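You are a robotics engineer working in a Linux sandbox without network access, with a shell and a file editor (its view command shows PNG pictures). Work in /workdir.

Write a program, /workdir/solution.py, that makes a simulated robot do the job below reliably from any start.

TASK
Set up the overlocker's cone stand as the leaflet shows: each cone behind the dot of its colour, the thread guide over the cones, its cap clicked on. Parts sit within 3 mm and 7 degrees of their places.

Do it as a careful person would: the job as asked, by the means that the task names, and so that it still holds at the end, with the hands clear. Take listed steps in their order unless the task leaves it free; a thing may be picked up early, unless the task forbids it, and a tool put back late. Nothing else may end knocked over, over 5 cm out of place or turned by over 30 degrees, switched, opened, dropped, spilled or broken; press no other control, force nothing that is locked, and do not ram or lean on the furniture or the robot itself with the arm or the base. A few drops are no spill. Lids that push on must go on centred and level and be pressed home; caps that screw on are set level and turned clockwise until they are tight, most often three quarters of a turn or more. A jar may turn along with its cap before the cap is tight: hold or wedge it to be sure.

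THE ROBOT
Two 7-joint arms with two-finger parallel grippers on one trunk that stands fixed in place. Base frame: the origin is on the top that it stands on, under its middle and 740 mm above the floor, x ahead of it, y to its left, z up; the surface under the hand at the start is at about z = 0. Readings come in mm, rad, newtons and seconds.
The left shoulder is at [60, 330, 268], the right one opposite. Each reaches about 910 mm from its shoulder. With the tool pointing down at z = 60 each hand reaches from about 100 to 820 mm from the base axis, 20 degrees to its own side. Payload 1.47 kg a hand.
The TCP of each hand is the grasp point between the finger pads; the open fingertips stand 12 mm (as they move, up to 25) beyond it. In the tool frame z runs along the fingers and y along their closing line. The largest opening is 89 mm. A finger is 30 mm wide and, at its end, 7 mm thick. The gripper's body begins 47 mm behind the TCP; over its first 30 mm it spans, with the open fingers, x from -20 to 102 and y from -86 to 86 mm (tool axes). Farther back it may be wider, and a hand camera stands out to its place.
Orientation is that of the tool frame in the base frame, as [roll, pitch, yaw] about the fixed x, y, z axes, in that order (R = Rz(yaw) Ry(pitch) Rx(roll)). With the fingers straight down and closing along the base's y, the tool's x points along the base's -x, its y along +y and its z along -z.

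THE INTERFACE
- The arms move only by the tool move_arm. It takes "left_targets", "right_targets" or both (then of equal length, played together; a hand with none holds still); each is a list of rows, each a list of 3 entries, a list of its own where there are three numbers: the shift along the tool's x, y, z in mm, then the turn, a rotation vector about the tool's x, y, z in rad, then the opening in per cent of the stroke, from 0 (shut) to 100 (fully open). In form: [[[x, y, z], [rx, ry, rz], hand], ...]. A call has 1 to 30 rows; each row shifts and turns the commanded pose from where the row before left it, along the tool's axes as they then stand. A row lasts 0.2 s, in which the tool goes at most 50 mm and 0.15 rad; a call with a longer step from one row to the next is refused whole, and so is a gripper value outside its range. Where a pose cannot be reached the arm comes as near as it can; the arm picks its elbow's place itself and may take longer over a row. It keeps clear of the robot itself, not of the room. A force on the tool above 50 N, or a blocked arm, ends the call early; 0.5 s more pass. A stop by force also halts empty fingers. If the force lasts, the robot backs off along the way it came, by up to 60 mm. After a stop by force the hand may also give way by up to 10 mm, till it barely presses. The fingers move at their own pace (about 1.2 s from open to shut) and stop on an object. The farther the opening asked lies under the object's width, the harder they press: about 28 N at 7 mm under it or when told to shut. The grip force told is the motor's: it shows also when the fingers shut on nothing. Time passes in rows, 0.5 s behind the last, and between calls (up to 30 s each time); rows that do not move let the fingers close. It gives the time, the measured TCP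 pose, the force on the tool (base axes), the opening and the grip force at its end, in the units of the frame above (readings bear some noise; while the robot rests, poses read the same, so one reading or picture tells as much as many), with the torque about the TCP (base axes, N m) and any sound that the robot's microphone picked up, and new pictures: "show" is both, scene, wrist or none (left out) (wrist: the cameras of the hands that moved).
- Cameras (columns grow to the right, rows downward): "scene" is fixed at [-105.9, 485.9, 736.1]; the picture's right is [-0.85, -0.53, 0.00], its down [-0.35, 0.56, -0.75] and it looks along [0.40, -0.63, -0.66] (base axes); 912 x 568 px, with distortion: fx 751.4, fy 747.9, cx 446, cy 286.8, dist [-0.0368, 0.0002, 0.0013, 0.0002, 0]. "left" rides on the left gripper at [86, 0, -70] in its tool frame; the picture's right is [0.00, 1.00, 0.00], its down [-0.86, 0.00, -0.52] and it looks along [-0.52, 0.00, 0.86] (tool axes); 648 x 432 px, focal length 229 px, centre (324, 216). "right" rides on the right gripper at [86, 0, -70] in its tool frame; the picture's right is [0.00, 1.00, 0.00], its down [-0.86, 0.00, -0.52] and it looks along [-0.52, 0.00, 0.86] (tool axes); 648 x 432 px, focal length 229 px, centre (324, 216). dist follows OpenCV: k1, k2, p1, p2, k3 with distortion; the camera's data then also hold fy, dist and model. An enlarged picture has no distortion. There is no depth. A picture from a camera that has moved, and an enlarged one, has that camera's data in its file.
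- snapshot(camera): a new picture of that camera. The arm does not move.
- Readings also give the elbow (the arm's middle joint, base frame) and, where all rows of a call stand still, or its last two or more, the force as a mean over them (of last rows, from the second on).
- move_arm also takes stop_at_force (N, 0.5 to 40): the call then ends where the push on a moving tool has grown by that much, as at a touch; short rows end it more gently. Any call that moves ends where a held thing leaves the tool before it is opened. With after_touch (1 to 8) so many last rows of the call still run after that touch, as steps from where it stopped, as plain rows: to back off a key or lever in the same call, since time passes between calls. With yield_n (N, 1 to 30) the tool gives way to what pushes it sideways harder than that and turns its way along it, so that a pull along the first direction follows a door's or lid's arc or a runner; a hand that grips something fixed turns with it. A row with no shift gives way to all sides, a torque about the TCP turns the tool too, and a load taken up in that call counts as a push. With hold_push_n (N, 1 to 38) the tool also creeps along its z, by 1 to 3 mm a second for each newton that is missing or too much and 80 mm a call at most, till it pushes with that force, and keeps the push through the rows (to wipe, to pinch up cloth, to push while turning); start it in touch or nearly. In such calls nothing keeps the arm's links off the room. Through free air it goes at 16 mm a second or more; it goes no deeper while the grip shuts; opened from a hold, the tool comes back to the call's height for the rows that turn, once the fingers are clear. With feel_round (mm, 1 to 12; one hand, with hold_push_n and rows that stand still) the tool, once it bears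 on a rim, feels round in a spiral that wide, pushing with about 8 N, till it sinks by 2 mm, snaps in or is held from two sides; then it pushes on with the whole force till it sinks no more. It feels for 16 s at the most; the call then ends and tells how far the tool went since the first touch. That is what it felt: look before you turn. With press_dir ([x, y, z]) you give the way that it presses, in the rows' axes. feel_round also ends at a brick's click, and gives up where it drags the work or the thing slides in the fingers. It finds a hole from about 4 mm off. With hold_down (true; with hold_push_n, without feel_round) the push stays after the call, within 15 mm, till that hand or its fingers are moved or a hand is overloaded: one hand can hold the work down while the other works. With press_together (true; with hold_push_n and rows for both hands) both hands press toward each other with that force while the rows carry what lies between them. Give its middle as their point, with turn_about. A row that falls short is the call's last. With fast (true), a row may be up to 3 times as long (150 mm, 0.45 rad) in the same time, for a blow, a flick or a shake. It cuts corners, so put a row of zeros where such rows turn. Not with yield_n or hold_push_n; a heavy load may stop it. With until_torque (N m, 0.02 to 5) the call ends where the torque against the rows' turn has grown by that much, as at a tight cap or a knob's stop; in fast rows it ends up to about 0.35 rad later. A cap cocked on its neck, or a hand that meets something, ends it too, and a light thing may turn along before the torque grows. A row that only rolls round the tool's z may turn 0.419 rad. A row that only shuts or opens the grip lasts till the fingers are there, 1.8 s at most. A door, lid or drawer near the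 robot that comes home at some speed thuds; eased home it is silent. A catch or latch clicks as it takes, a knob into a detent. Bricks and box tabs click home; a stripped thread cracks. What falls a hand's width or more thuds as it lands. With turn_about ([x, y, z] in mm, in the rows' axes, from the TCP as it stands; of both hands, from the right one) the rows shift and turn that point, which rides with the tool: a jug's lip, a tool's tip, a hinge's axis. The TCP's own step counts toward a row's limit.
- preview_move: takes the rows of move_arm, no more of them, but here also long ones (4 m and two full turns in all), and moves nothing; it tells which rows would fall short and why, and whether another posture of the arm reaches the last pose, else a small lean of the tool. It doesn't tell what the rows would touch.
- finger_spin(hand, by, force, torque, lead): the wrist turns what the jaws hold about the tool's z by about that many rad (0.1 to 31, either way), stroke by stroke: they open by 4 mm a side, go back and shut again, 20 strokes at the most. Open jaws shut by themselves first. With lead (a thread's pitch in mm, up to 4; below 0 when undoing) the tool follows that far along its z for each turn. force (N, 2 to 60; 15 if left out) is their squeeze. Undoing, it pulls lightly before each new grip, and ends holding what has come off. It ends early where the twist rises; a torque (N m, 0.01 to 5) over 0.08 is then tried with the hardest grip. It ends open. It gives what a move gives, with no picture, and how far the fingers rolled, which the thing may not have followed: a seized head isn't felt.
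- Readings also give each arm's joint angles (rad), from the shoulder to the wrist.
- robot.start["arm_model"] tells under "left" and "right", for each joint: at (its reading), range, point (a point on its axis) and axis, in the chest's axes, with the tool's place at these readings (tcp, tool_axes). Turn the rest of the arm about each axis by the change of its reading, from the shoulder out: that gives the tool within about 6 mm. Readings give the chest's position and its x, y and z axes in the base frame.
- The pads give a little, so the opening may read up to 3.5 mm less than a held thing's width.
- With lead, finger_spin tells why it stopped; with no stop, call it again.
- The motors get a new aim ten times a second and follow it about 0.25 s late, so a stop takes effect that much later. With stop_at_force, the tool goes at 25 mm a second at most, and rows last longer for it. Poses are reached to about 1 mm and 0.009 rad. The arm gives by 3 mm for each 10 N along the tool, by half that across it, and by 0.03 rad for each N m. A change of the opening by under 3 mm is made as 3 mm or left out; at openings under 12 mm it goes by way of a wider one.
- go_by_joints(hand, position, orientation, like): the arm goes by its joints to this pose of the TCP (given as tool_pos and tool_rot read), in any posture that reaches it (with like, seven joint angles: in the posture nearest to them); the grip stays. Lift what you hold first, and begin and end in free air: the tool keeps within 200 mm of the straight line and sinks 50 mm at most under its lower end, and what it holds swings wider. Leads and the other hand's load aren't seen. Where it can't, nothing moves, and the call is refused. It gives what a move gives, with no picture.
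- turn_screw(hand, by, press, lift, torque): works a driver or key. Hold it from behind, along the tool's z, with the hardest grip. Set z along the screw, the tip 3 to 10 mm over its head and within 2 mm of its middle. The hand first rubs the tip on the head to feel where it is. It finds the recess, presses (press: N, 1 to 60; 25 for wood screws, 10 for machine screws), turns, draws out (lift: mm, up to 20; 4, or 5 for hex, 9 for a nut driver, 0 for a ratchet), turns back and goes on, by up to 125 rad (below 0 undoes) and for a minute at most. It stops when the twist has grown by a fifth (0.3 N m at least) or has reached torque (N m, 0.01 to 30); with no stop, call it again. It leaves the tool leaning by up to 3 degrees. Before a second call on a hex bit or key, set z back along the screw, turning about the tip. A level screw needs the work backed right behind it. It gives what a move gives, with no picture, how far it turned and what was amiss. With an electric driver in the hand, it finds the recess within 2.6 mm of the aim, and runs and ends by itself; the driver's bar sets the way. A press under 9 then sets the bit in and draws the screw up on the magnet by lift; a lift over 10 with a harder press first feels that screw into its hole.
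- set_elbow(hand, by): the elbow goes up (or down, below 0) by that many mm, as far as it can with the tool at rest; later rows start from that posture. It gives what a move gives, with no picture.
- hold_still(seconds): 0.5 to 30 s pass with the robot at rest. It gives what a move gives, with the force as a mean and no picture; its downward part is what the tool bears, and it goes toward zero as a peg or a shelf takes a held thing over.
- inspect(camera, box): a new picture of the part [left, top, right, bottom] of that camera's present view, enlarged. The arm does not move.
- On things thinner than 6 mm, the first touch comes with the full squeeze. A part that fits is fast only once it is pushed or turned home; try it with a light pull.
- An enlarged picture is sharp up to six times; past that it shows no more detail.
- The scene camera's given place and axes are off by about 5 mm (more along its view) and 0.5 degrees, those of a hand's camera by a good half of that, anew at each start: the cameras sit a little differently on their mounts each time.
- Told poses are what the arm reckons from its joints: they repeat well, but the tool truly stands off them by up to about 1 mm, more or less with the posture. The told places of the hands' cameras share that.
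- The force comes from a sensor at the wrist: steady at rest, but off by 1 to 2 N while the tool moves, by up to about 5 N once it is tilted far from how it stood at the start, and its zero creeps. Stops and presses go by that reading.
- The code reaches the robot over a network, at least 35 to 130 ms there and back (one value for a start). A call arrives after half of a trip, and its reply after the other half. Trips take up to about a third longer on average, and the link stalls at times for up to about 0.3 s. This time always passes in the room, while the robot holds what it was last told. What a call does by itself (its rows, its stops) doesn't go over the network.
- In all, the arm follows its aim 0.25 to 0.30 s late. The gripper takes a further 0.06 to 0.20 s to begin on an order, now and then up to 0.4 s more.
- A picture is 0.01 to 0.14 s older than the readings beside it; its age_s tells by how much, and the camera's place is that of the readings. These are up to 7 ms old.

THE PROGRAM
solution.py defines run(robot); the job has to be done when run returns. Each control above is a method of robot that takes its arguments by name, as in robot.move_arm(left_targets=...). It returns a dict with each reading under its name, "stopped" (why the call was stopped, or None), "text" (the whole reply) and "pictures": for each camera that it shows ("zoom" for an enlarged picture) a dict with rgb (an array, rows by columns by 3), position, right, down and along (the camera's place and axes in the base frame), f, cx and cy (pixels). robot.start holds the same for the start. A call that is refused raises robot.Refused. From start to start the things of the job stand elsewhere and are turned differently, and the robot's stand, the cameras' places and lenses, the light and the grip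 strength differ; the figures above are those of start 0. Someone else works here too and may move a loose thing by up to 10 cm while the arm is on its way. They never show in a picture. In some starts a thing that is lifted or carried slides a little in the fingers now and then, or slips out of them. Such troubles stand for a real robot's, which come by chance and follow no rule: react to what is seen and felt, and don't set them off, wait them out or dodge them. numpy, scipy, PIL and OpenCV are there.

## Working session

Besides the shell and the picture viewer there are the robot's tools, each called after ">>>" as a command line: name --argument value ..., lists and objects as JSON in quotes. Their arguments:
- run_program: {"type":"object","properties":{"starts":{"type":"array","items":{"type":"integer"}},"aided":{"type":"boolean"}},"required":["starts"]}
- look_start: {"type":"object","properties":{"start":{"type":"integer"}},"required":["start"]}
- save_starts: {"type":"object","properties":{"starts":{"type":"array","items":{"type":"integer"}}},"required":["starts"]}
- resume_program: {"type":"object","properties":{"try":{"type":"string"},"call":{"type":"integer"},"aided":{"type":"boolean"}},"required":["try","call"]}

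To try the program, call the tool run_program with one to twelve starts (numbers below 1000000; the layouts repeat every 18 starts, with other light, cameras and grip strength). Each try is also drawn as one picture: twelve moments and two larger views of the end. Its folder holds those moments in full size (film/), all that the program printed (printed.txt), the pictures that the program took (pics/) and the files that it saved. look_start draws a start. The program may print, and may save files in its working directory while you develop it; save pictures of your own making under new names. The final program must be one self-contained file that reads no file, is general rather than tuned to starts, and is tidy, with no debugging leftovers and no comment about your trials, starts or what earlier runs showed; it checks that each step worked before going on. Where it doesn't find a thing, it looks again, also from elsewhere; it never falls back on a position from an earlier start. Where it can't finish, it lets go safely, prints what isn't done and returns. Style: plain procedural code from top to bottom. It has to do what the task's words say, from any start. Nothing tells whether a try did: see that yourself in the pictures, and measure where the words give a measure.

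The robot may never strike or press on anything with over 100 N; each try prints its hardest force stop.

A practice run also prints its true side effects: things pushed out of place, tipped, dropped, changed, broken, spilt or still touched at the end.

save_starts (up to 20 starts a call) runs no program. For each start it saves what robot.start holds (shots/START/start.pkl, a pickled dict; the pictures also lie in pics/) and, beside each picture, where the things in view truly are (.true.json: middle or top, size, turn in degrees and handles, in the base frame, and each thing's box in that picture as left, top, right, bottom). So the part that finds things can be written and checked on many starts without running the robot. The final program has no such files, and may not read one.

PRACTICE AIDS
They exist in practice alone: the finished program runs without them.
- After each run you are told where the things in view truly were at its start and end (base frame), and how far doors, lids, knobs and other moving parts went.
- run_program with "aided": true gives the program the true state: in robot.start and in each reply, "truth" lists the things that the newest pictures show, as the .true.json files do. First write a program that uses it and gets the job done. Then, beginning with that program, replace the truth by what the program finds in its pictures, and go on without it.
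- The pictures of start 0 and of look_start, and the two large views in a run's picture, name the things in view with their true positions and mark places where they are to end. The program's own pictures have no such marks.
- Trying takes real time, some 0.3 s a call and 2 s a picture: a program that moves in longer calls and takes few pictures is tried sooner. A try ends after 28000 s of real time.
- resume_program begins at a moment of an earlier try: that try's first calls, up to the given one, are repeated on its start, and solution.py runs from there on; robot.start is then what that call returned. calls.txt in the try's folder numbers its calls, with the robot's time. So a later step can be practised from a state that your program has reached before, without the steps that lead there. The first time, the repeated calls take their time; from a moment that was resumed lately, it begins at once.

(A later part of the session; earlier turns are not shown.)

View /workdir/tmp/m1.png

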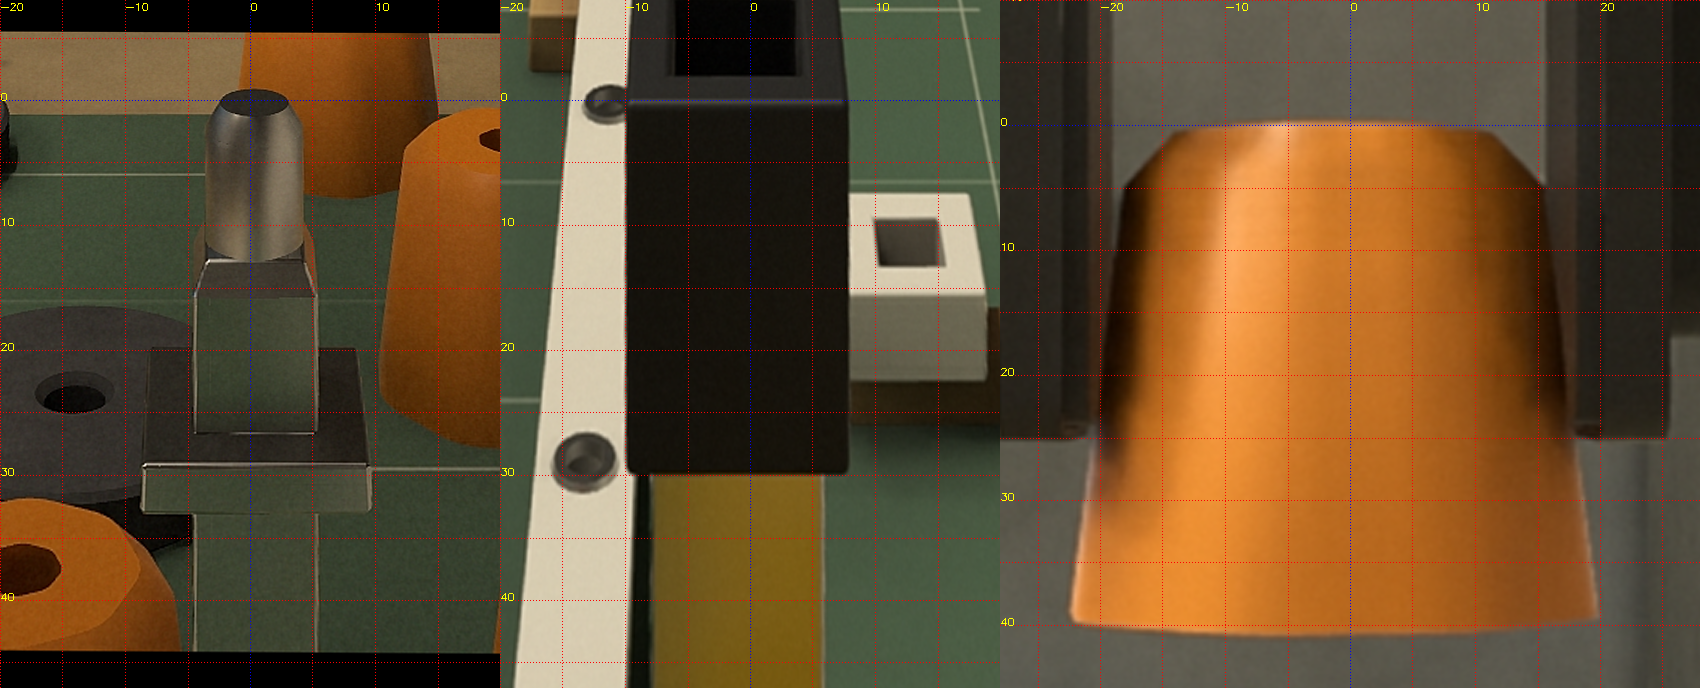

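View /workdir/tmp/m.png

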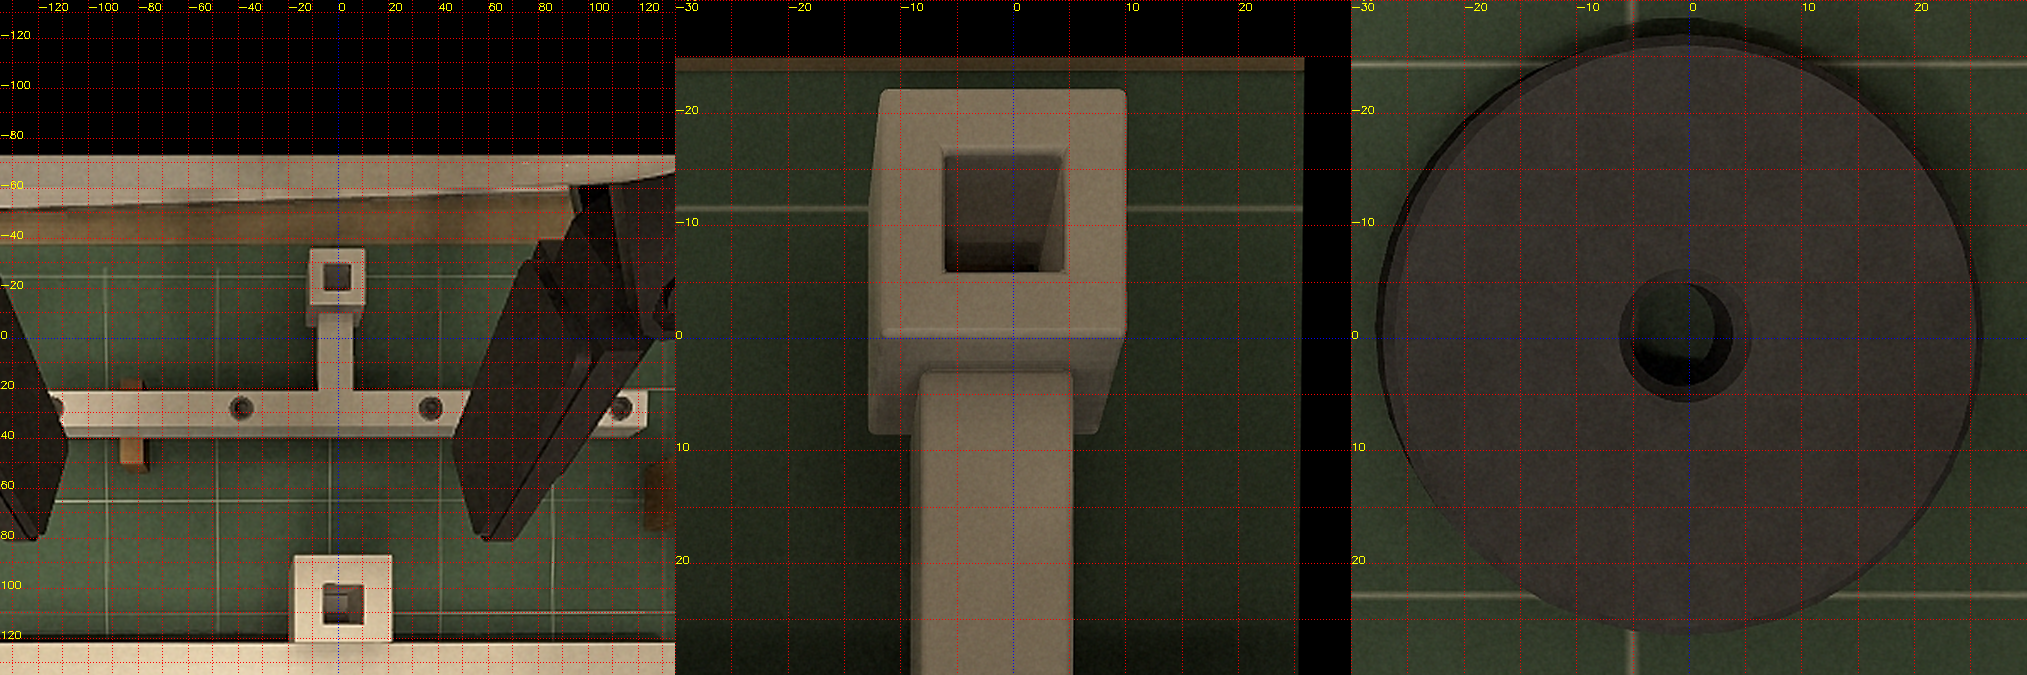

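```bash
cd /workdir; ls; cat dev/xlib2.py; ls runs dev tmp
```

```text
dev
pics
runs
shots
solution.py
start0
tmp
import builtins, pickle
import numpy as np, cv2
from scipy.spatial.transform import Rotation as Ro
_log=open('log.txt','w')
def print(*a): builtins.print(*a,file=_log,flush=True)
np.set_printoptions(precision=2,suppress=True,linewidth=170)
D=np.diag([-1.,1,-1]); S={}; AIM={}; G={'left':100,'right':100}
CAMP=np.array([86.,0,-70]); _a=np.arctan2(0.518,0.8554)
CAMR=np.array([[0,1,0],[-np.cos(_a),0,-np.sin(_a)],[-np.sin(_a),0,np.cos(_a)]]).T
def Rz(a): return Ro.from_euler('z',a).as_matrix()
def Ry(a): return Ro.from_euler('y',a).as_matrix()
def Rx(a): return Ro.from_euler('x',a).as_matrix()
def init(robot):
    S['robot']=robot; S['r']=robot.start
    for h in G: AIM[h]=pose(h)
def pose(h):
    r=S['r']
    return np.array(r[h+'_tool_pos'],float), Ro.from_euler('xyz',r[h+'_tool_rot']).as_matrix()
def brief(h,tag=''):
    r=S['r']
    print(tag,h[0],r['time'],r[h+'_tool_pos'],'F',r[h+'_contact_force'],'T',r[h+'_wrist_torque'],'w',r[h+'_grip_width'],r[h+'_gripper_force'],(r['stopped'] or '')[:110],{k:v for k,v in r.items() if not k.startswith(('left_','right_','chest','stop','right joints','left joints')) and k not in('time','text','pictures','truth','arm_model')} or '')
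def go(h,p,R=None,g=None,step=45,**kw):
    p=np.array(p,float); p0,R0=AIM[h]
    if R is None: R=R0
    if g is not None: G[h]=g
    rv=Ro.from_matrix(R0.T@R).as_rotvec()
    n=int(max(np.linalg.norm(p-p0)/step,np.linalg.norm(rv)/0.14)-1e-6)+1
    rows=[];Rc=R0
    for i in range(n):
        rows.append([[float(x) for x in Rc.T@(p-p0)/n],[float(x) for x in rv/n],G[h]]); Rc=Rc@Ro.from_rotvec(rv/n).as_matrix()
    AIM[h]=(p,R)
    for i in range(0,n,30):
        S['r']=S['robot'].move_arm(**{h+'_targets':rows[i:i+30]},**kw)
        if 'out of reach' in S['r']['text']: brief(h,'SHORT'); raise SystemExit
        if S['r']['stopped']:
            pm,Rm=pose(h)
            if "row's line" in S['r']['stopped']:
                u=(p-p0)/np.linalg.norm(p-p0); AIM[h]=(p0+u*((pm-p0)@u),R)
            else: AIM[h]=(pm,Rm)
            break
    brief(h,'go %s'%np.round(p,1))
    return S['r']['stopped']
def dz(h,d,**kw): return go(h,AIM[h][0]+[0,0,d],**kw)
def push(h,f,n=5,**kw):
    S['r']=S['robot'].move_arm(**{h+'_targets':[[[0,0,0],[0,0,0],G[h]]]*n},hold_push_n=f,**kw); brief(h,'push %s %s'%(f,kw)); AIM[h]=pose(h)
def grip(h,g):
    G[h]=g
    S['r']=S['robot'].move_arm(**{h+'_targets':[[[0,0,0],[0,0,0],g]]})
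    brief(h,'grip')
def still(t=0.5): S['r']=S['robot'].hold_still(seconds=t)
def save(n,p):
    cv2.imwrite(n+'.png',p['rgb'][...,::-1])
    d=dict(p); d['r']={k:v for k,v in S['r'].items() if k not in('pictures','truth')}
    pickle.dump(d,open(n+'.pkl','wb'))
def snap(h,n):
    s=S['robot'].snapshot(camera=h); save(n,s['pictures'][h]); return s
def zoom(h,P,size,n):
    p,R=pose(h)
    c=(R@CAMR).T@(np.array(P,float)-p-R@CAMP)
    u,v=324+228.8*c[0]/c[2],216+228.8*c[1]/c[2]
    hh=min(216,max(36,228.8*size/2/c[2])); ww=hh*1.5
    u=np.clip(u,ww,648-ww); v=np.clip(v,hh,432-hh)
    s=S['robot'].inspect(camera=h,box=[int(u-ww),int(v-hh),int(u+ww),int(v+hh)])
    save(n,s['pictures']['zoom']); return s
BASE={'left':np.array([60.,330]),'right':np.array([60.,-330])}
def azim(h,p): return np.arctan2(p[1]-BASE[h][1],p[0]-BASE[h][0])
def like(h,p,R,flip=0):
    p=np.array(p,float); z=R[:,2]; w=p-247*z; az=azim(h,w); u=np.array([np.cos(az),np.sin(az),0])
    t=np.arctan2(-z@u,-z[2]); s=1 if flip else -1
    wr=np.hypot(*(w[:2]-BASE[h]))+s*76*np.cos(t); wz=w[2]-268-s*76*np.sin(t)
    d=np.hypot(wr,wz); a,b=297.7,351.2
    g=np.arccos(np.clip((a*a+b*b-d*d)/(2*a*b),-1,1)); al=np.arccos(np.clip((a*a+d*d-b*b)/(2*a*d),-1,1))
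    q2=np.arctan2(wr,wz)-al-0.1773; q4=np.pi-g+0.4; q6=np.pi-q2-q4+t
    psi=np.arctan2(-R[0,1],R[1,1])
    q7=(az-psi+(np.pi if flip else 0))%(2*np.pi)-np.pi
    s=1 if h=='right' else -1
    return [s*az,q2,0,q4,2.85*flip,-q6 if flip else q6,s*q7]
def joints(h,p,R,flip=0):
    if np.isscalar(R): R=Rz(R)@D
    try:
        S['r']=S['robot'].go_by_joints(hand=h,position=[float(x) for x in p],orientation=[float(x) for x in Ro.from_matrix(R).as_euler('xyz')],like=[float(x) for x in like(h,p,R,flip)])
        AIM[h]=(np.array(p,float),R) if not S['r']['stopped'] else pose(h)
        brief(h,'joints %s q %s'%(np.round(p,1),np.array(S['r'][h+'_joint angles'])))
        return True
    except S['robot'].Refused as e:
        print('REFUSED',p,e); raise SystemExit
def truth(name):
    s=S['robot'].snapshot(camera='scene')
    print('TRUTH',[(t['centre'],t['tilt'],t['yaw']) for t in s.get('truth',[]) if name in t['name']])
def sideview(h,P,az,n,size=130,dist=170):
    "other hand's camera looks level at P from direction az"
    R=Rz(az+np.pi)@Ry(-0.9)@D
    p=np.array(P,float)-(R@CAMR)[:,2]*dist-R@CAMP
    if joints(h,p,R): zoom(h,P,size,n)
def preview(h,pts):
    p0,R0=AIM[h]; rows=[]
    for p,R in pts:
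        p=np.array(p,float); R=R0 if R is None else R
        rows.append([[float(x) for x in R0.T@(p-p0)],[float(x) for x in Ro.from_matrix(R0.T@R).as_rotvec()],G[h]]); p0,R0=p,R
    return S['robot'].preview_move(**{h+'_targets':rows})['text']
def park(h,az,r=400,z=330):
    return joints(h,[BASE[h][0]+r*np.cos(az),BASE[h][1]+r*np.sin(az),z],az+np.pi/2)

def show(h,n,low,size=110,under=True):
    o='left' if h=='right' else 'right'; sg=1 if h=='right' else -1
    P=np.array([340,0,330.-low]); joints(h,[340,0,330],sg*1.57)
    R=Rz(-sg*1.57)@Ry(-1.02)@D
    p=P-(R@CAMR)[:,2]*250-R@CAMP
    joints(o,[400,sg*330,330],-sg*1.57); joints(o,p,R); zoom(o,P,size,n)
    if under:
        R=Rz(sg*1.57)@Ry(-0.8)@D; go(h,P-R[:,2]*low,R); zoom(o,P,size*.7,n+'u'); go(h,[340,0,330],Rz(sg*1.57)@D)
    joints(o,[400,sg*330,330],-sg*1.57); joints(o,[250,sg*650,330],-sg*.5)
def tipat(w): return 12+55*np.cos(np.arcsin((w/2-8.2)/55))-42.04
def seat(h,zbot,tag,f=12,pre=None):
    st=dz(h,-12,step=1,stop_at_force=4)
    if st: push(h,f,feel_round=4)
    go(h,[*AIM[h][0][:2],zbot],step=2,stop_at_force=8)
dev:
cal0.py
cal1.py
kin.py
meas.py
mont.py
vis0.py
x1.py
x2.py
x3.py
x4.py
x5.py
x6.py
x7.py
x8.py
xlib.py
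xlib2.py

runs:
002_start0
003_start0
004_start0
005_start16
006_start0
007_start0
008_start0
009_start0
010_start0

tmp:
he0l.pkl
he0r.pkl
leaf.png
m.png
m1.png
sc0.png
sc1.png
sc2.png
tab.py
```

```bash
cd /workdir; cat dev/x8.py; cat dev/vis0.py; cat dev/cal1.py; cat dev/meas.py; cat dev/kin.py; cat dev/mont.py; cat tmp/tab.py
```

```text
def run(robot):
    try: main(robot)
    except SystemExit: pass
def main(robot):
    init(robot)
    joints('left',[250,650,330],-.5)
    h='right'; H=np.array([207.4,-161])
    P=np.array([282.4,-502.5]); joints(h,[*P,260],-2.2); go(h,[*P,70],g=85); go(h,[*P,9+2+22],step=10); grip(h,0); dz(h,200)
    show(h,'felt',18)
    joints(h,[*H,260],-2.4); go(h,[*H,113+24+5]); zoom(h,[*H,113],90,'feltover')
    seat(h,55,'felt'); grip(h,80); dz(h,120); zoom(h,[*H,60],130,'feltdone'); truth('felt'); dz(h,60)
    P=np.array([350.4,-525.5]); joints(h,[*P,260],-2.2); go(h,[*P,90],g=70); go(h,[*P,9+14+24],step=10); grip(h,0); dz(h,200)
    show(h,'holder',22)
    joints(h,[*H,260],-2.4); go(h,[*H,113+38+5]); zoom(h,[*H,113],90,'holdover')
    seat(h,65,'holder'); grip(h,70); dz(h,120); zoom(h,[*H,60],130,'holddone'); truth('holder'); dz(h,60)
    joints(h,[250,-650,330],.5)
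    h='left'; H=np.array([206.,-161.2])
    P=np.array([271.3,145.5]); joints(h,[*P,260],-3.14); go(h,[*P,160],g=75); go(h,[*P,105],step=10); grip(h,0); dz(h,200)
    show(h,'cone',45,150)
    park('right',-2.6)
    joints(h,[*H,300],-3.14); go(h,[*H,113+96+5]); zoom(h,[*H,113],120,'coneover')
    go(h,[*H,125],step=3,stop_at_force=5); grip(h,75); dz(h,120); zoom(h,[*H,90],170,'conedone'); truth('green')
import numpy as np,cv2,pickle
from scipy.spatial.transform import Rotation as Ro
def load(f):
    d=pickle.load(open(f+'.pkl','rb'))
    d['C']=np.array(d['position'],float); R=np.array([d['right'],d['down'],d['along']],float).T
    u,_,vt=np.linalg.svd(R); d['R']=u@vt
    return d
def proj(d,P):
    c=(np.asarray(P,float)-d['C'])@d['R']
    return np.stack([d['cx']+d['f']*c[...,0]/c[...,2],d['cy']+d['f']*c[...,1]/c[...,2]],-1)
def rect(d,O,U,V,ur,vr,res,grid=10,off=0.5):
    us=np.arange(ur[0],ur[1],res); vs=np.arange(vr[0],vr[1],res)
    P=np.array(O,float)+us[None,:,None]*np.array(U)+vs[:,None,None]*np.array(V)
    m=(proj(d,P)-off).astype(np.float32)
    im=cv2.remap(np.ascontiguousarray(d['rgb'][...,::-1]),m[...,0],m[...,1],cv2.INTER_CUBIC)
    if grid:
        for g in np.arange(np.ceil(ur[0]/grid)*grid,ur[1],grid):
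            x=int(round((g-ur[0])/res)); im[::3,x:x+1]=(0,0,255) if g else (255,0,0)
            if g%(2*grid)==0: cv2.putText(im,'%d'%g,(x,10),0,0.35,(0,255,255))
        for g in np.arange(np.ceil(vr[0]/grid)*grid,vr[1],grid):
            y=int(round((g-vr[0])/res)); im[y:y+1,::3]=(0,0,255) if g else (255,0,0)
            if g%(2*grid)==0: cv2.putText(im,'%d'%g,(0,y),0,0.35,(0,255,255))
    return im
def tool(d,h):
    r=d['r']; return np.array(r[h+'_tool_pos']),Ro.from_euler('xyz',r[h+'_tool_rot']).as_matrix()
from cal0 import *
import glob
def fix(d,e):
    d=dict(d); d['C']=d['C']+d['R']@e[:3]; d['R']=d['R']@Ro.from_rotvec(e[3:6]).as_matrix(); d['f']=d['f']*(1+e[6]); return d
for h,ff in (('r',0),('r',1),('l',0),('l',1)):
    names=[f'cal{h}{i}' for i in range(16)]
    ds=[load('../runs/007_start0/'+n) for n in names]
    x=np.r_[207,-200,31,0,76,40,np.zeros(7)]
    for it in range(3):
        obs=[];rads=[]
        for i,d in enumerate(ds):
            dd=fix(d,x[6:])
            for k,P in enumerate(model(x)):
                u=proj(dd,P)
                if not(15<u[0]<633 and 15<u[1]<255): continue
                Q,r=centre(dd,P,4.3 if k<4 else 7)
                if Q is None or abs(r-(4.3 if k<4 else 7))>1: continue
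                obs.append((i,k,proj(dd,Q),Q)); rads.append((k<4,r))
        def res(x):
            M=model(x); F=[fix(d,x[6:]) for d in ds]
            return np.r_[np.concatenate([proj(F[i],M[k])-u for i,k,u,_ in obs]),x[6:9]*0.02,x[12]*(1 if ff else 1e4)]
        s=least_squares(res,x,loss='soft_l1',f_scale=0.3); x=s.x
    print(h,x[:6],x[6:9],x[9:]*1000,len(obs),np.sqrt(np.mean(s.fun**2)),np.mean([r for a,r in rads if a]),np.mean([r for a,r in rads if not a]))
    M=model(x); r=np.array([o[3]-M[o[1]] for o in obs])[:,:2]; I=np.array([o[0] for o in obs])
    if not ff: print(' '.join('%d:%s'%(i,r[I==i].mean(0).round(2)) for i in range(len(ds)) if (I==i).any())); pickle.dump(x[6:],open(f'../tmp/he0{h}.pkl','wb'))
from cal0 import *
HE={h:pickle.load(open(f'../tmp/he0{h}.pkl','rb')) for h in 'rl'}
def ld(n,h): return fix(load('../runs/'+n),HE[h])
def top(n,h,x,y,z,half,res,grid=5):
    return rect(ld(n,h),(x,y,z),(0,-1,0),(-1,0,0),(-half,half),(-half,half),res,grid)
def front(n,h,x,y,z,U,half,res,grid=5):
    return rect(ld(n,h),(x,y,z),U,(0,0,-1),(-half,half),(-half,half),res,grid)
import numpy as np,pickle
from scipy.spatial.transform import Rotation as Ro
s=pickle.load(open('/workdir/shots/0/start.pkl','rb'))
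def fk(h,q,full=False):
    m=s['arm_model'][h]
    R=np.eye(3);t=np.zeros(3);pts=[];axs=[]
    for i in range(7):
        p=R@np.array(m['point'][i])+t;a=R@np.array(m['axis'][i]);a/=np.linalg.norm(a)
        pts.append(p+[0,0,268]);axs.append(a)
        Q=Ro.from_rotvec(a*(q[i]-m['at'][i])).as_matrix()
        R=Q@R;t=Q@(t-p)+p
    out=R@np.array(m['tcp'])+t+[0,0,268],R@np.array(m['tool_axes']).T
    return out+(np.array(pts),np.array(axs)) if full else out
if __name__=='__main__':
    np.set_printoptions(precision=2,suppress=True)
    for h in('left','right'):
        p,R,pts,axs=fk(h,np.zeros(7),True); print(h,p,R,pts,axs,sep='\n')
import sys,cv2,numpy as np
def mont(files,out,cols=2,scale=1.0):
    ims=[]
    for f in files:
        im=cv2.imread(f)
        im=cv2.resize(im,(int(648*scale),int(432*scale)),interpolation=cv2.INTER_AREA)
        cv2.putText(im,f.split('/')[-1][:-4],(5,20),0,0.6,(0,255,255),2); ims.append(im)
    while len(ims)%cols: ims.append(ims[0]*0)
    cv2.imwrite(out,np.vstack([np.hstack(ims[i:i+cols]) for i in range(0,len(ims),cols)]))
if __name__=='__main__':
    d=sys.argv[1]; cols=int(sys.argv[2]); sc=float(sys.argv[3])
    mont([f'{d}/{n}.png' for n in sys.argv[4:]],'/workdir/tmp/m.png',cols,sc)
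import json,pickle,glob
for i in range(18):
    s=pickle.load(open(f'shots/{i}/start.pkl','rb'))
    T={}
    for c in ('scene','left','right'):
        for t in json.load(open(f'shots/{i}/pics/000_{c}.true.json'))['things']:
            T[(t['name'],tuple(t.get('centre',t.get('top'))))]=t
    print('==',i,s['left_tool_pos'],s['left_tool_rot'],s['right_tool_pos'],s['right_tool_rot'],s['chest position'])
    names=sorted(set(k[0] for k in T))
    for n in names:
        print('  ',n[:14],'; '.join(f"{[int(x) for x in k[1]]}"+(f" T{t['tilt']}" if t['tilt'] else '') for k,t in sorted(T.items()) if k[0]==n),end=' | ' if 'overlock' in n else '\n')
    print()
```

View /workdir/start0/pics/000_scene.png

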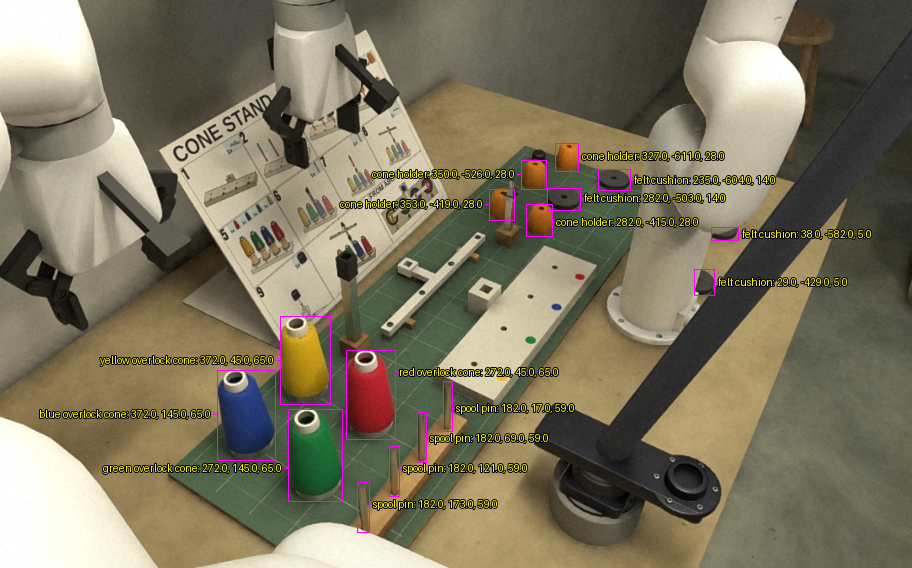

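```bash
cd /workdir; python3 tmp/tab.py | cut -c1-260; cat dev/cal0.py; cat shots/0/pics/000_right.true.json | head -60
```

```text
== 0 [411.5, 212.2, 287.5] [3.141, 0.002, 3.142] [448.3, -116.5, 262.1] [-3.142, 0.002, 3.142] [0.1, -0.2, 268.1]
   blue overlock  [372, 145, 65] |    cone holder [282, -415, 28]; [327, -611, 28]; [350, -526, 28]; [353, -419, 28]
   felt cushion [29, -429, 5]; [38, -582, 5]; [235, -604, 14]; [282, -503, 14]
   green overlock [272, 145, 65] |    red overlock c [272, 45, 65] |    spool pin [182, 17, 59]; [182, 69, 59]; [182, 121, 59]; [182, 173, 59]
   yellow overloc [372, 45, 65] | 
== 1 [405.2, 223.3, 289.6] [-3.141, -0.002, -3.14] [369.8, -129.3, 361.8] [-3.14, 0.0, -3.142] [0.1, -0.0, 268.1]
   blue overlock  [383, 143, 65] |    cone holder [276, -621, 28]; [282, -415, 28]; [390, -382, 28]; [414, -514, 28]
   felt cushion [190, -503, 14]; [314, -515, 14]
   green overlock [272, 145, 65] |    red overlock c [272, 45, 65] |    spool pin [182, 17, 59]; [182, 69, 59]; [182, 121, 59]; [182, 173, 59]
   thick mast [357, -35, 92]
   thin mast [307, -355, 66]
   yellow overloc [372, 45, 65] | 
== 2 [431.4, 472.5, 287.2] [-3.14, -0.002, -3.141] [388.4, 48.5, 292.4] [3.142, 0.0, 3.142] [-0.1, 0.0, 268.0]
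   blue overlock  [422, 295, 65] |    cone holder [332, -265, 28]; [347, -450, 28]; [401, -283, 28]; [468, -299, 28]
   felt cushion [260, -462, 14]; [332, -353, 14]
   green overlock [307, 289, 65] |    red overlock c [322, 195, 65] |    spool pin [232, 167, 59]; [232, 219, 59]; [232, 271, 59]; [232, 323, 59]
   thick mast [407, 115, 92]
   thin mast [357, -205, 66]
   yellow overloc [422, 195, 65] | 
== 3 [356.4, 162.2, 328.2] [-3.142, 0.0, -3.14] [365.3, -140.8, 322.4] [3.141, 0.0, 3.141] [-0.0, -0.0, 268.1]
   blue overlock  [422, 145, 65] |    cone holder [326, -431, 28]; [332, -591, 28]; [400, -528, 28]; [404, -428, 28]
   felt cushion [109, -623, 5]; [126, -497, 5]; [253, -477, 14]; [332, -503, 14]
   green overlock [322, 145, 65] |    red overlock c [322, 45, 65] |    spool pin [232, 17, 59]; [232, 69, 59]; [232, 121, 59]; [232, 173, 59]
   yellow overloc [422, 45, 65] | 
== 4 [337.3, 198.9, 361.5] [3.14, 0.0, -3.141] [381.4, -89.5, 350.0] [-3.141, 0.0, 3.141] [-0.0, -0.1, 267.9]
   blue overlock  [422, 145, 65] |    cone holder [329, -436, 28]; [371, -597, 28]; [406, -438, 28]; [484, -617, 25] T20
   felt cushion [235, -445, 14]; [251, -528, 14]; [346, -510, 14]
   green overlock [322, 145, 65] |    red overlock c [322, 45, 65] |    spool pin [232, 17, 59]; [232, 69, 59]; [232, 121, 59]; [232, 173, 59]
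   thick mast [407, -35, 92]
   yellow overloc [422, 45, 65] | 
== 5 [423.8, 186.0, 297.0] [3.141, 0.0, -3.142] [445.5, -125.4, 261.4] [3.142, 0.0, 3.14] [-0.0, 0.1, 267.9]
   blue overlock  [437, 136, 65] |    cone holder [312, -435, 28]; [332, -591, 28]; [415, -639, 26] T24; [424, -391, 28]
   felt cushion [37, -571, 5]; [115, -435, 5]; [239, -612, 14]; [350, -523, 14]
   green overlock [322, 145, 65] |    red overlock c [322, 45, 65] |    spool pin [232, 17, 59]; [232, 69, 59]; [232, 121, 59]; [232, 173, 59]
   yellow overloc [408, 34, 65] | 
== 6 [416.2, 487.0, 279.3] [-3.141, 0.0, 3.141] [390.6, 31.8, 318.9] [-3.142, 0.0, 3.141] [-0.0, 0.2, 268.2]
   blue overlock  [436, 333, 65] |    cone holder [350, -329, 28]; [377, -218, 28]; [424, -303, 28]; [441, -209, 28]
   felt cushion [111, -203, 5]; [240, -303, 14]; [272, -425, 14]; [479, -372, 12] T16
   green overlock [322, 345, 65] |    red overlock c [322, 245, 65] |    spool pin [232, 217, 59]; [232, 269, 59]; [232, 321, 59]; [232, 373, 59]
   yellow overloc [422, 245, 65] | 
== 7 [399.7, 233.2, 325.5] [-3.14, 0.0, -3.14] [449.1, -112.8, 276.4] [-3.14, 0.004, -3.142] [0.0, -0.1, 268.0]
   blue overlock  [420, 125, 65] |    cone holder [321, -572, 28]; [332, -415, 28]; [424, -415, 28]; [466, -546, 28]
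   felt cushion [146, -518, 5]; [176, -621, 11] T13; [178, -425, 11] T13; [325, -489, 14]
   green overlock [322, 145, 65] |    red overlock c [322, 45, 65] |    spool pin [232, 17, 59]; [232, 69, 59]; [232, 121, 59]; [232, 173, 59]
   yellow overloc [422, 45, 65] | 
== 8 [411.7, 211.9, 353.4] [-3.141, 0.0, 3.141] [377.4, -103.6, 323.3] [-3.141, 0.0, 3.141] [0.0, 0.0, 268.0]
   blue overlock  [422, 145, 65] |    cone holder [332, -415, 28]; [348, -584, 28]; [417, -378, 28]; [487, -519, 24] T17
   felt cushion [15, -567, 5]; [210, -503, 14]; [212, -398, 14]; [327, -489, 14]
   green overlock [322, 145, 65] |    red overlock c [322, 45, 65] |    spool pin [232, 17, 59]; [232, 69, 59]; [232, 121, 59]; [232, 173, 59]
   yellow overloc [426, 68, 65] | 
== 9 [358.7, 156.6, 315.7] [-3.141, 0.0, 3.141] [451.2, -103.9, 256.9] [3.142, 0.0, -3.14] [-0.0, 0.1, 268.1]
   blue overlock  [422, 145, 65] |    cone holder [332, -415, 28]; [403, -375, 28]; [406, -510, 28]; [467, -592, 28]
   felt cushion [86, -599, 5]; [124, -505, 5]; [196, -405, 14]; [319, -634, 13] T18
   green overlock [322, 145, 65] |    red overlock c [322, 45, 65] |    spool pin [232, 17, 59]; [232, 69, 59]; [232, 121, 59]; [232, 173, 59]
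   yellow overloc [422, 45, 65] | 
== 10 [342.0, 190.6, 353.7] [3.141, 0.0, -3.142] [450.2, -109.9, 264.2] [-3.141, 0.004, 3.14] [0.0, 0.0, 268.0]
   blue overlock  [407, 121, 65] |    cone holder [326, -490, 28]; [332, -415, 28]; [410, -436, 28]; [486, -595, 25] T18
   felt cushion [205, -431, 14]; [336, -640, 12] T15
   green overlock [331, 144, 65] |    red overlock c [322, 45, 65] |    spool pin [232, 17, 59]; [232, 69, 59]; [232, 121, 59]; [232, 173, 59]
   thick mast [407, -35, 92]
   thin mast [357, -355, 66]
   yellow overloc [422, 45, 65] | 
== 11 [383.4, 490.5, 364.1] [-3.141, 0.0, -3.142] [390.6, 30.3, 284.7] [-3.141, 0.0, -3.141] [-0.0, -0.1, 268.2]
   blue overlock  [411, 464, 65] |    cone holder [307, -104, 28]; [393, -275, 28]; [420, -134, 28]; [469, -288, 28]
   felt cushion [136, -227, 5]; [144, -100, 5]; [252, -304, 14]; [335, -182, 14]
   green overlock [322, 445, 65] |    red overlock c [322, 345, 65] |    spool pin [232, 317, 59]; [232, 369, 59]; [232, 421, 59]; [232, 473, 59]
   yellow overloc [433, 344, 65] | 
== 12 [408.4, 218.6, 343.3] [3.142, 0.0, 3.142] [374.2, -114.9, 309.4] [3.142, 0.0, -3.14] [0.0, 0.0, 268.0]
   blue overlock  [422, 145, 65] |    cone holder [319, -410, 28]; [330, -629, 28]; [424, -503, 28]; [441, -426, 28]
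   felt cushion [36, -429, 5]; [266, -497, 14]; [350, -544, 14]
   green overlock [322, 145, 65] |    red overlock c [341, 41, 65] |    spool pin [232, 17, 59]; [232, 69, 59]; [232, 121, 59]; [232, 173, 59]
   thick mast [407, -35, 92]
   yellow overloc [439, 58, 65] | 
== 13 [414.7, 205.2, 262.3] [3.142, 0.0, -3.14] [373.1, -120.1, 329.7] [-3.141, 0.002, 3.141] [-0.1, -0.1, 267.8]
   blue overlock  [422, 145, 65] |    cone holder [364, -598, 28]; [410, -532, 28]; [414, -433, 28]; [419, -374, 28]
   felt cushion [101, -436, 5]; [119, -594, 5]; [275, -583, 14]; [320, -479, 14]
   green overlock [322, 145, 65] |    red overlock c [322, 45, 65] |    spool pin [232, 17, 59]; [232, 69, 59]; [232, 121, 59]; [232, 173, 59]
   yellow overloc [406, 39, 65] | 
== 14 [429.7, 474.7, 254.7] [3.141, -0.002, 3.14] [462.7, 1.2, 262.2] [-3.141, 0.0, 3.142] [-0.0, -0.0, 268.0]
   blue overlock  [422, 245, 65] |    cone holder [362, -519, 28]; [363, -331, 28]; [424, -315, 28]; [437, -392, 28]
   felt cushion [179, -328, 11] T14; [247, -450, 14]; [354, -407, 14]
   green overlock [322, 245, 65] |    red overlock c [322, 145, 65] |    spool pin [232, 117, 59]; [232, 169, 59]; [232, 221, 59]; [232, 273, 59]
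   thick mast [407, 65, 92]
   yellow overloc [410, 158, 65] | 
== 15 [395.7, 364.5, 299.2] [3.142, 0.0, 3.141] [383.1, -79.9, 330.3] [3.141, 0.0, -3.141] [0.1, 0.1, 268.0]
   blue overlock  [402, 214, 65] |    cone holder [332, -365, 28]; [360, -556, 28]; [419, -472, 28]; [424, -365, 28]
   felt cushion [240, -365, 14]; [272, -537, 14]; [332, -453, 14]
   green overlock [322, 195, 65] |    red overlock c [322, 95, 65] |    spool pin [232, 67, 59]; [232, 119, 59]; [232, 171, 59]; [232, 223, 59]
   thick mast [407, 15, 92]
   yellow overloc [422, 95, 65] | 
== 16 [389.2, 509.0, 345.5] [3.141, 0.0, -3.14] [453.7, 91.4, 284.4] [-3.141, 0.0, 3.142] [0.1, -0.1, 268.0]
   blue overlock  [402, 301, 65] |    cone holder [324, -461, 28]; [427, -283, 28]; [443, -216, 28]; [461, -380, 28]
   felt cushion [210, -349, 14]; [215, -446, 14]; [266, -258, 14]; [332, -353, 14]
   green overlock [308, 308, 65] |    red overlock c [322, 195, 65] |    spool pin [232, 167, 59]; [232, 219, 59]; [232, 271, 59]; [232, 323, 59]
   yellow overloc [408, 208, 65] | 
== 17 [397.4, 236.7, 331.6] [3.141, 0.0, -3.141] [370.8, -125.4, 309.7] [3.141, 0.0, -3.141] [-0.0, 0.1, 268.1]
   blue overlock  [422, 145, 65] |    cone holder [332, -591, 28]; [332, -415, 28]; [395, -437, 28]; [482, -512, 26] T23
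   felt cushion [184, -417, 12] T16; [247, -549, 14]; [332, -503, 14]
   green overlock [322, 162, 65] |    red overlock c [331, 64, 65] |    spool pin [232, 17, 59]; [232, 69, 59]; [232, 121, 59]; [232, 173, 59]
   thick mast [407, -35, 92]
   yellow overloc [422, 45, 65] | 
from vis0 import *
from scipy.optimize import least_squares
np.set_printoptions(precision=3,suppress=True,linewidth=150)
def centre(d,P,rad):
    P=np.array(P,float)
    for it in range(4):
        res=0.2;r=rad+(7 if it<2 else 3.5)
        im=rect(d,P,(1,0,0),(0,1,0),(-r,r+.01),(-r,r+.01),res,0).astype(float)
        n=im.shape[0]; g=(np.arange(n)*res-r); X,Y=np.meshgrid(g,g); rr=np.hypot(X,Y)
        bg=np.median(im[(rr>r-1.5)&(rr<r)],0); dd=np.linalg.norm(im-bg,axis=2)
        top=np.percentile(dd[rr<rad+3],85)
        w=((dd>top*0.5)&(rr<r)).astype(np.uint8)
        n_,lab,st,ce=cv2.connectedComponentsWithStats(w)
        if n_<2: return None,0
        k=1+np.argmin(np.hypot(*(ce[1:]*res-r).T)+100*(st[1:,4]<300)); w=lab==k
        P=P+[X[w].mean(),Y[w].mean(),0]
    return P,np.sqrt(w.sum()*res*res/np.pi)
def fix(d,e):
    d=dict(d); d['C']=d['C']+d['R']@e[:3]; d['R']=d['R']@Ro.from_rotvec(e[3:6]).as_matrix(); return d
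def model(x):
    # x0,y0,z,yaw,pitch,dotoff
    L=np.array([[dx,k*x[4],0] for dx in (0,-x[5]) for k in (-1.5,-.5,.5,1.5)])
    return L@Ro.from_euler('z',x[3]).as_matrix().T+x[:3]
if __name__=='__main__':
  for names in ([f'006_start0/calR{i}' for i in range(5)]+['003_start0/plate','003_start0/thin','003_start0/top'],[f'006_start0/calR{i}' for i in range(5)],[f'006_start0/calL{i}' for i in range(4)]):
    ds=[load('../runs/'+n) for n in names]
    x=np.r_[204,-200,29,0,80,42,np.zeros(6)]
    for it in range(2):
        obs=[];rads=[]
        for i,d in enumerate(ds):
            dd=fix(d,x[6:])
            for k,P in enumerate(model(x)):
                u=proj(dd,P)
                if not(15<u[0]<633 and 15<u[1]<255): continue
                Q,r=centre(dd,P,4.5 if k<4 else 7)
                if Q is None or abs(r-(4.5 if k<4 else 7))>1: continue
                obs.append((i,k,proj(dd,Q))); rads.append((k<4,r))
        def res(x):
            M=model(x); F=[fix(d,x[6:]) for d in ds]
            return np.r_[np.concatenate([proj(F[i],M[k])-u for i,k,u in obs]),x[6:9]*0.02]
        s=least_squares(res,x,loss='soft_l1',f_scale=0.3); x=s.x
    print(x,len(obs),np.sqrt(np.mean(s.fun**2)),np.mean([r for a,r in rads if a]),np.mean([r for a,r in rads if not a]))
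    r=s.fun[:-3].reshape(-1,2); I=np.array([o[0] for o in obs]); print([ (r[I==i].mean(0).round(2),r[I==i].std(0).round(2)) for i in range(len(ds))])
{"time_s": 0.0, "things": [{"name": "spool pin", "centre": [182.0, 173.0, 59.0], "size": [8.0, 8.0, 100.0], "yaw": -90.0, "tilt": 0, "foot_top_z": [9.0, 109.0]}, {"name": "felt cushion", "centre": [29.0, -429.0, 5.0], "size": [54.0, 54.0, 10.0], "yaw": -20.0, "tilt": 0, "foot_top_z": [0.0, 10.0]}, {"name": "cone holder", "centre": [282.0, -415.0, 28.0], "size": [42.0, 42.0, 38.0], "yaw": -90.0, "tilt": 0, "foot_top_z": [9.0, 47.0], "box": [22, 0, 46, 7]}, {"name": "yellow overlock cone", "centre": [372.0, 45.0, 65.0], "size": [58.0, 58.0, 112.0], "yaw": -90.0, "tilt": 0, "foot_top_z": [9.0, 121.0], "box": [438, 54, 549, 113]}, {"name": "spool pin", "centre": [182.0, 121.0, 59.0], "size": [8.0, 8.0, 100.0], "yaw": -90.0, "tilt": 0, "foot_top_z": [9.0, 109.0]}, {"name": "felt cushion", "centre": [38.0, -582.0, 5.0], "size": [54.0, 54.0, 10.0], "yaw": 135.0, "tilt": 0, "foot_top_z": [0.0, 10.0]}, {"name": "cone holder", "centre": [327.0, -611.0, 28.0], "size": [42.0, 42.0, 38.0], "yaw": -95.0, "tilt": 0, "foot_top_z": [9.0, 47.0]}, {"name": "green overlock cone", "centre": [272.0, 145.0, 65.0], "size": [58.0, 58.0, 112.0], "yaw": -90.0, "tilt": 0, "foot_top_z": [9.0, 121.0]}, {"name": "spool pin", "centre": [182.0, 69.0, 59.0], "size": [8.0, 8.0, 100.0], "yaw": -90.0, "tilt": 0, "foot_top_z": [9.0, 109.0]}, {"name": "felt cushion", "centre": [235.0, -604.0, 14.0], "size": [54.0, 54.0, 10.0], "yaw": -71.0, "tilt": 0, "foot_top_z": [9.0, 19.0]}, {"name": "cone holder", "centre": [353.0, -419.0, 28.0], "size": [42.0, 42.0, 38.0], "yaw": -76.0, "tilt": 0, "foot_top_z": [9.0, 47.0], "box": [12, 41, 86, 85]}, {"name": "blue overlock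 cone", "centre": [372.0, 145.0, 65.0], "size": [58.0, 58.0, 112.0], "yaw": -90.0, "tilt": 0, "foot_top_z": [9.0, 121.0], "box": [528, 53, 648, 114]}, {"name": "spool pin", "centre": [182.0, 17.0, 59.0], "size": [8.0, 8.0, 100.0], "yaw": -90.0, "tilt": 0, "foot_top_z": [9.0, 109.0]}, {"name": "felt cushion", "centre": [282.0, -503.0, 14.0], "size": [54.0, 54.0, 10.0], "yaw": -90.0, "tilt": 0, "foot_top_z": [9.0, 19.0]}, {"name": "cone holder", "centre": [350.0, -526.0, 28.0], "size": [42.0, 42.0, 38.0], "yaw": -109.0, "tilt": 0, "foot_top_z": [9.0, 47.0]}, {"name": "red overlock cone", "centre": [272.0, 45.0, 65.0], "size": [58.0, 58.0, 112.0], "yaw": -90.0, "tilt": 0, "foot_top_z": [9.0, 121.0]}]}
```

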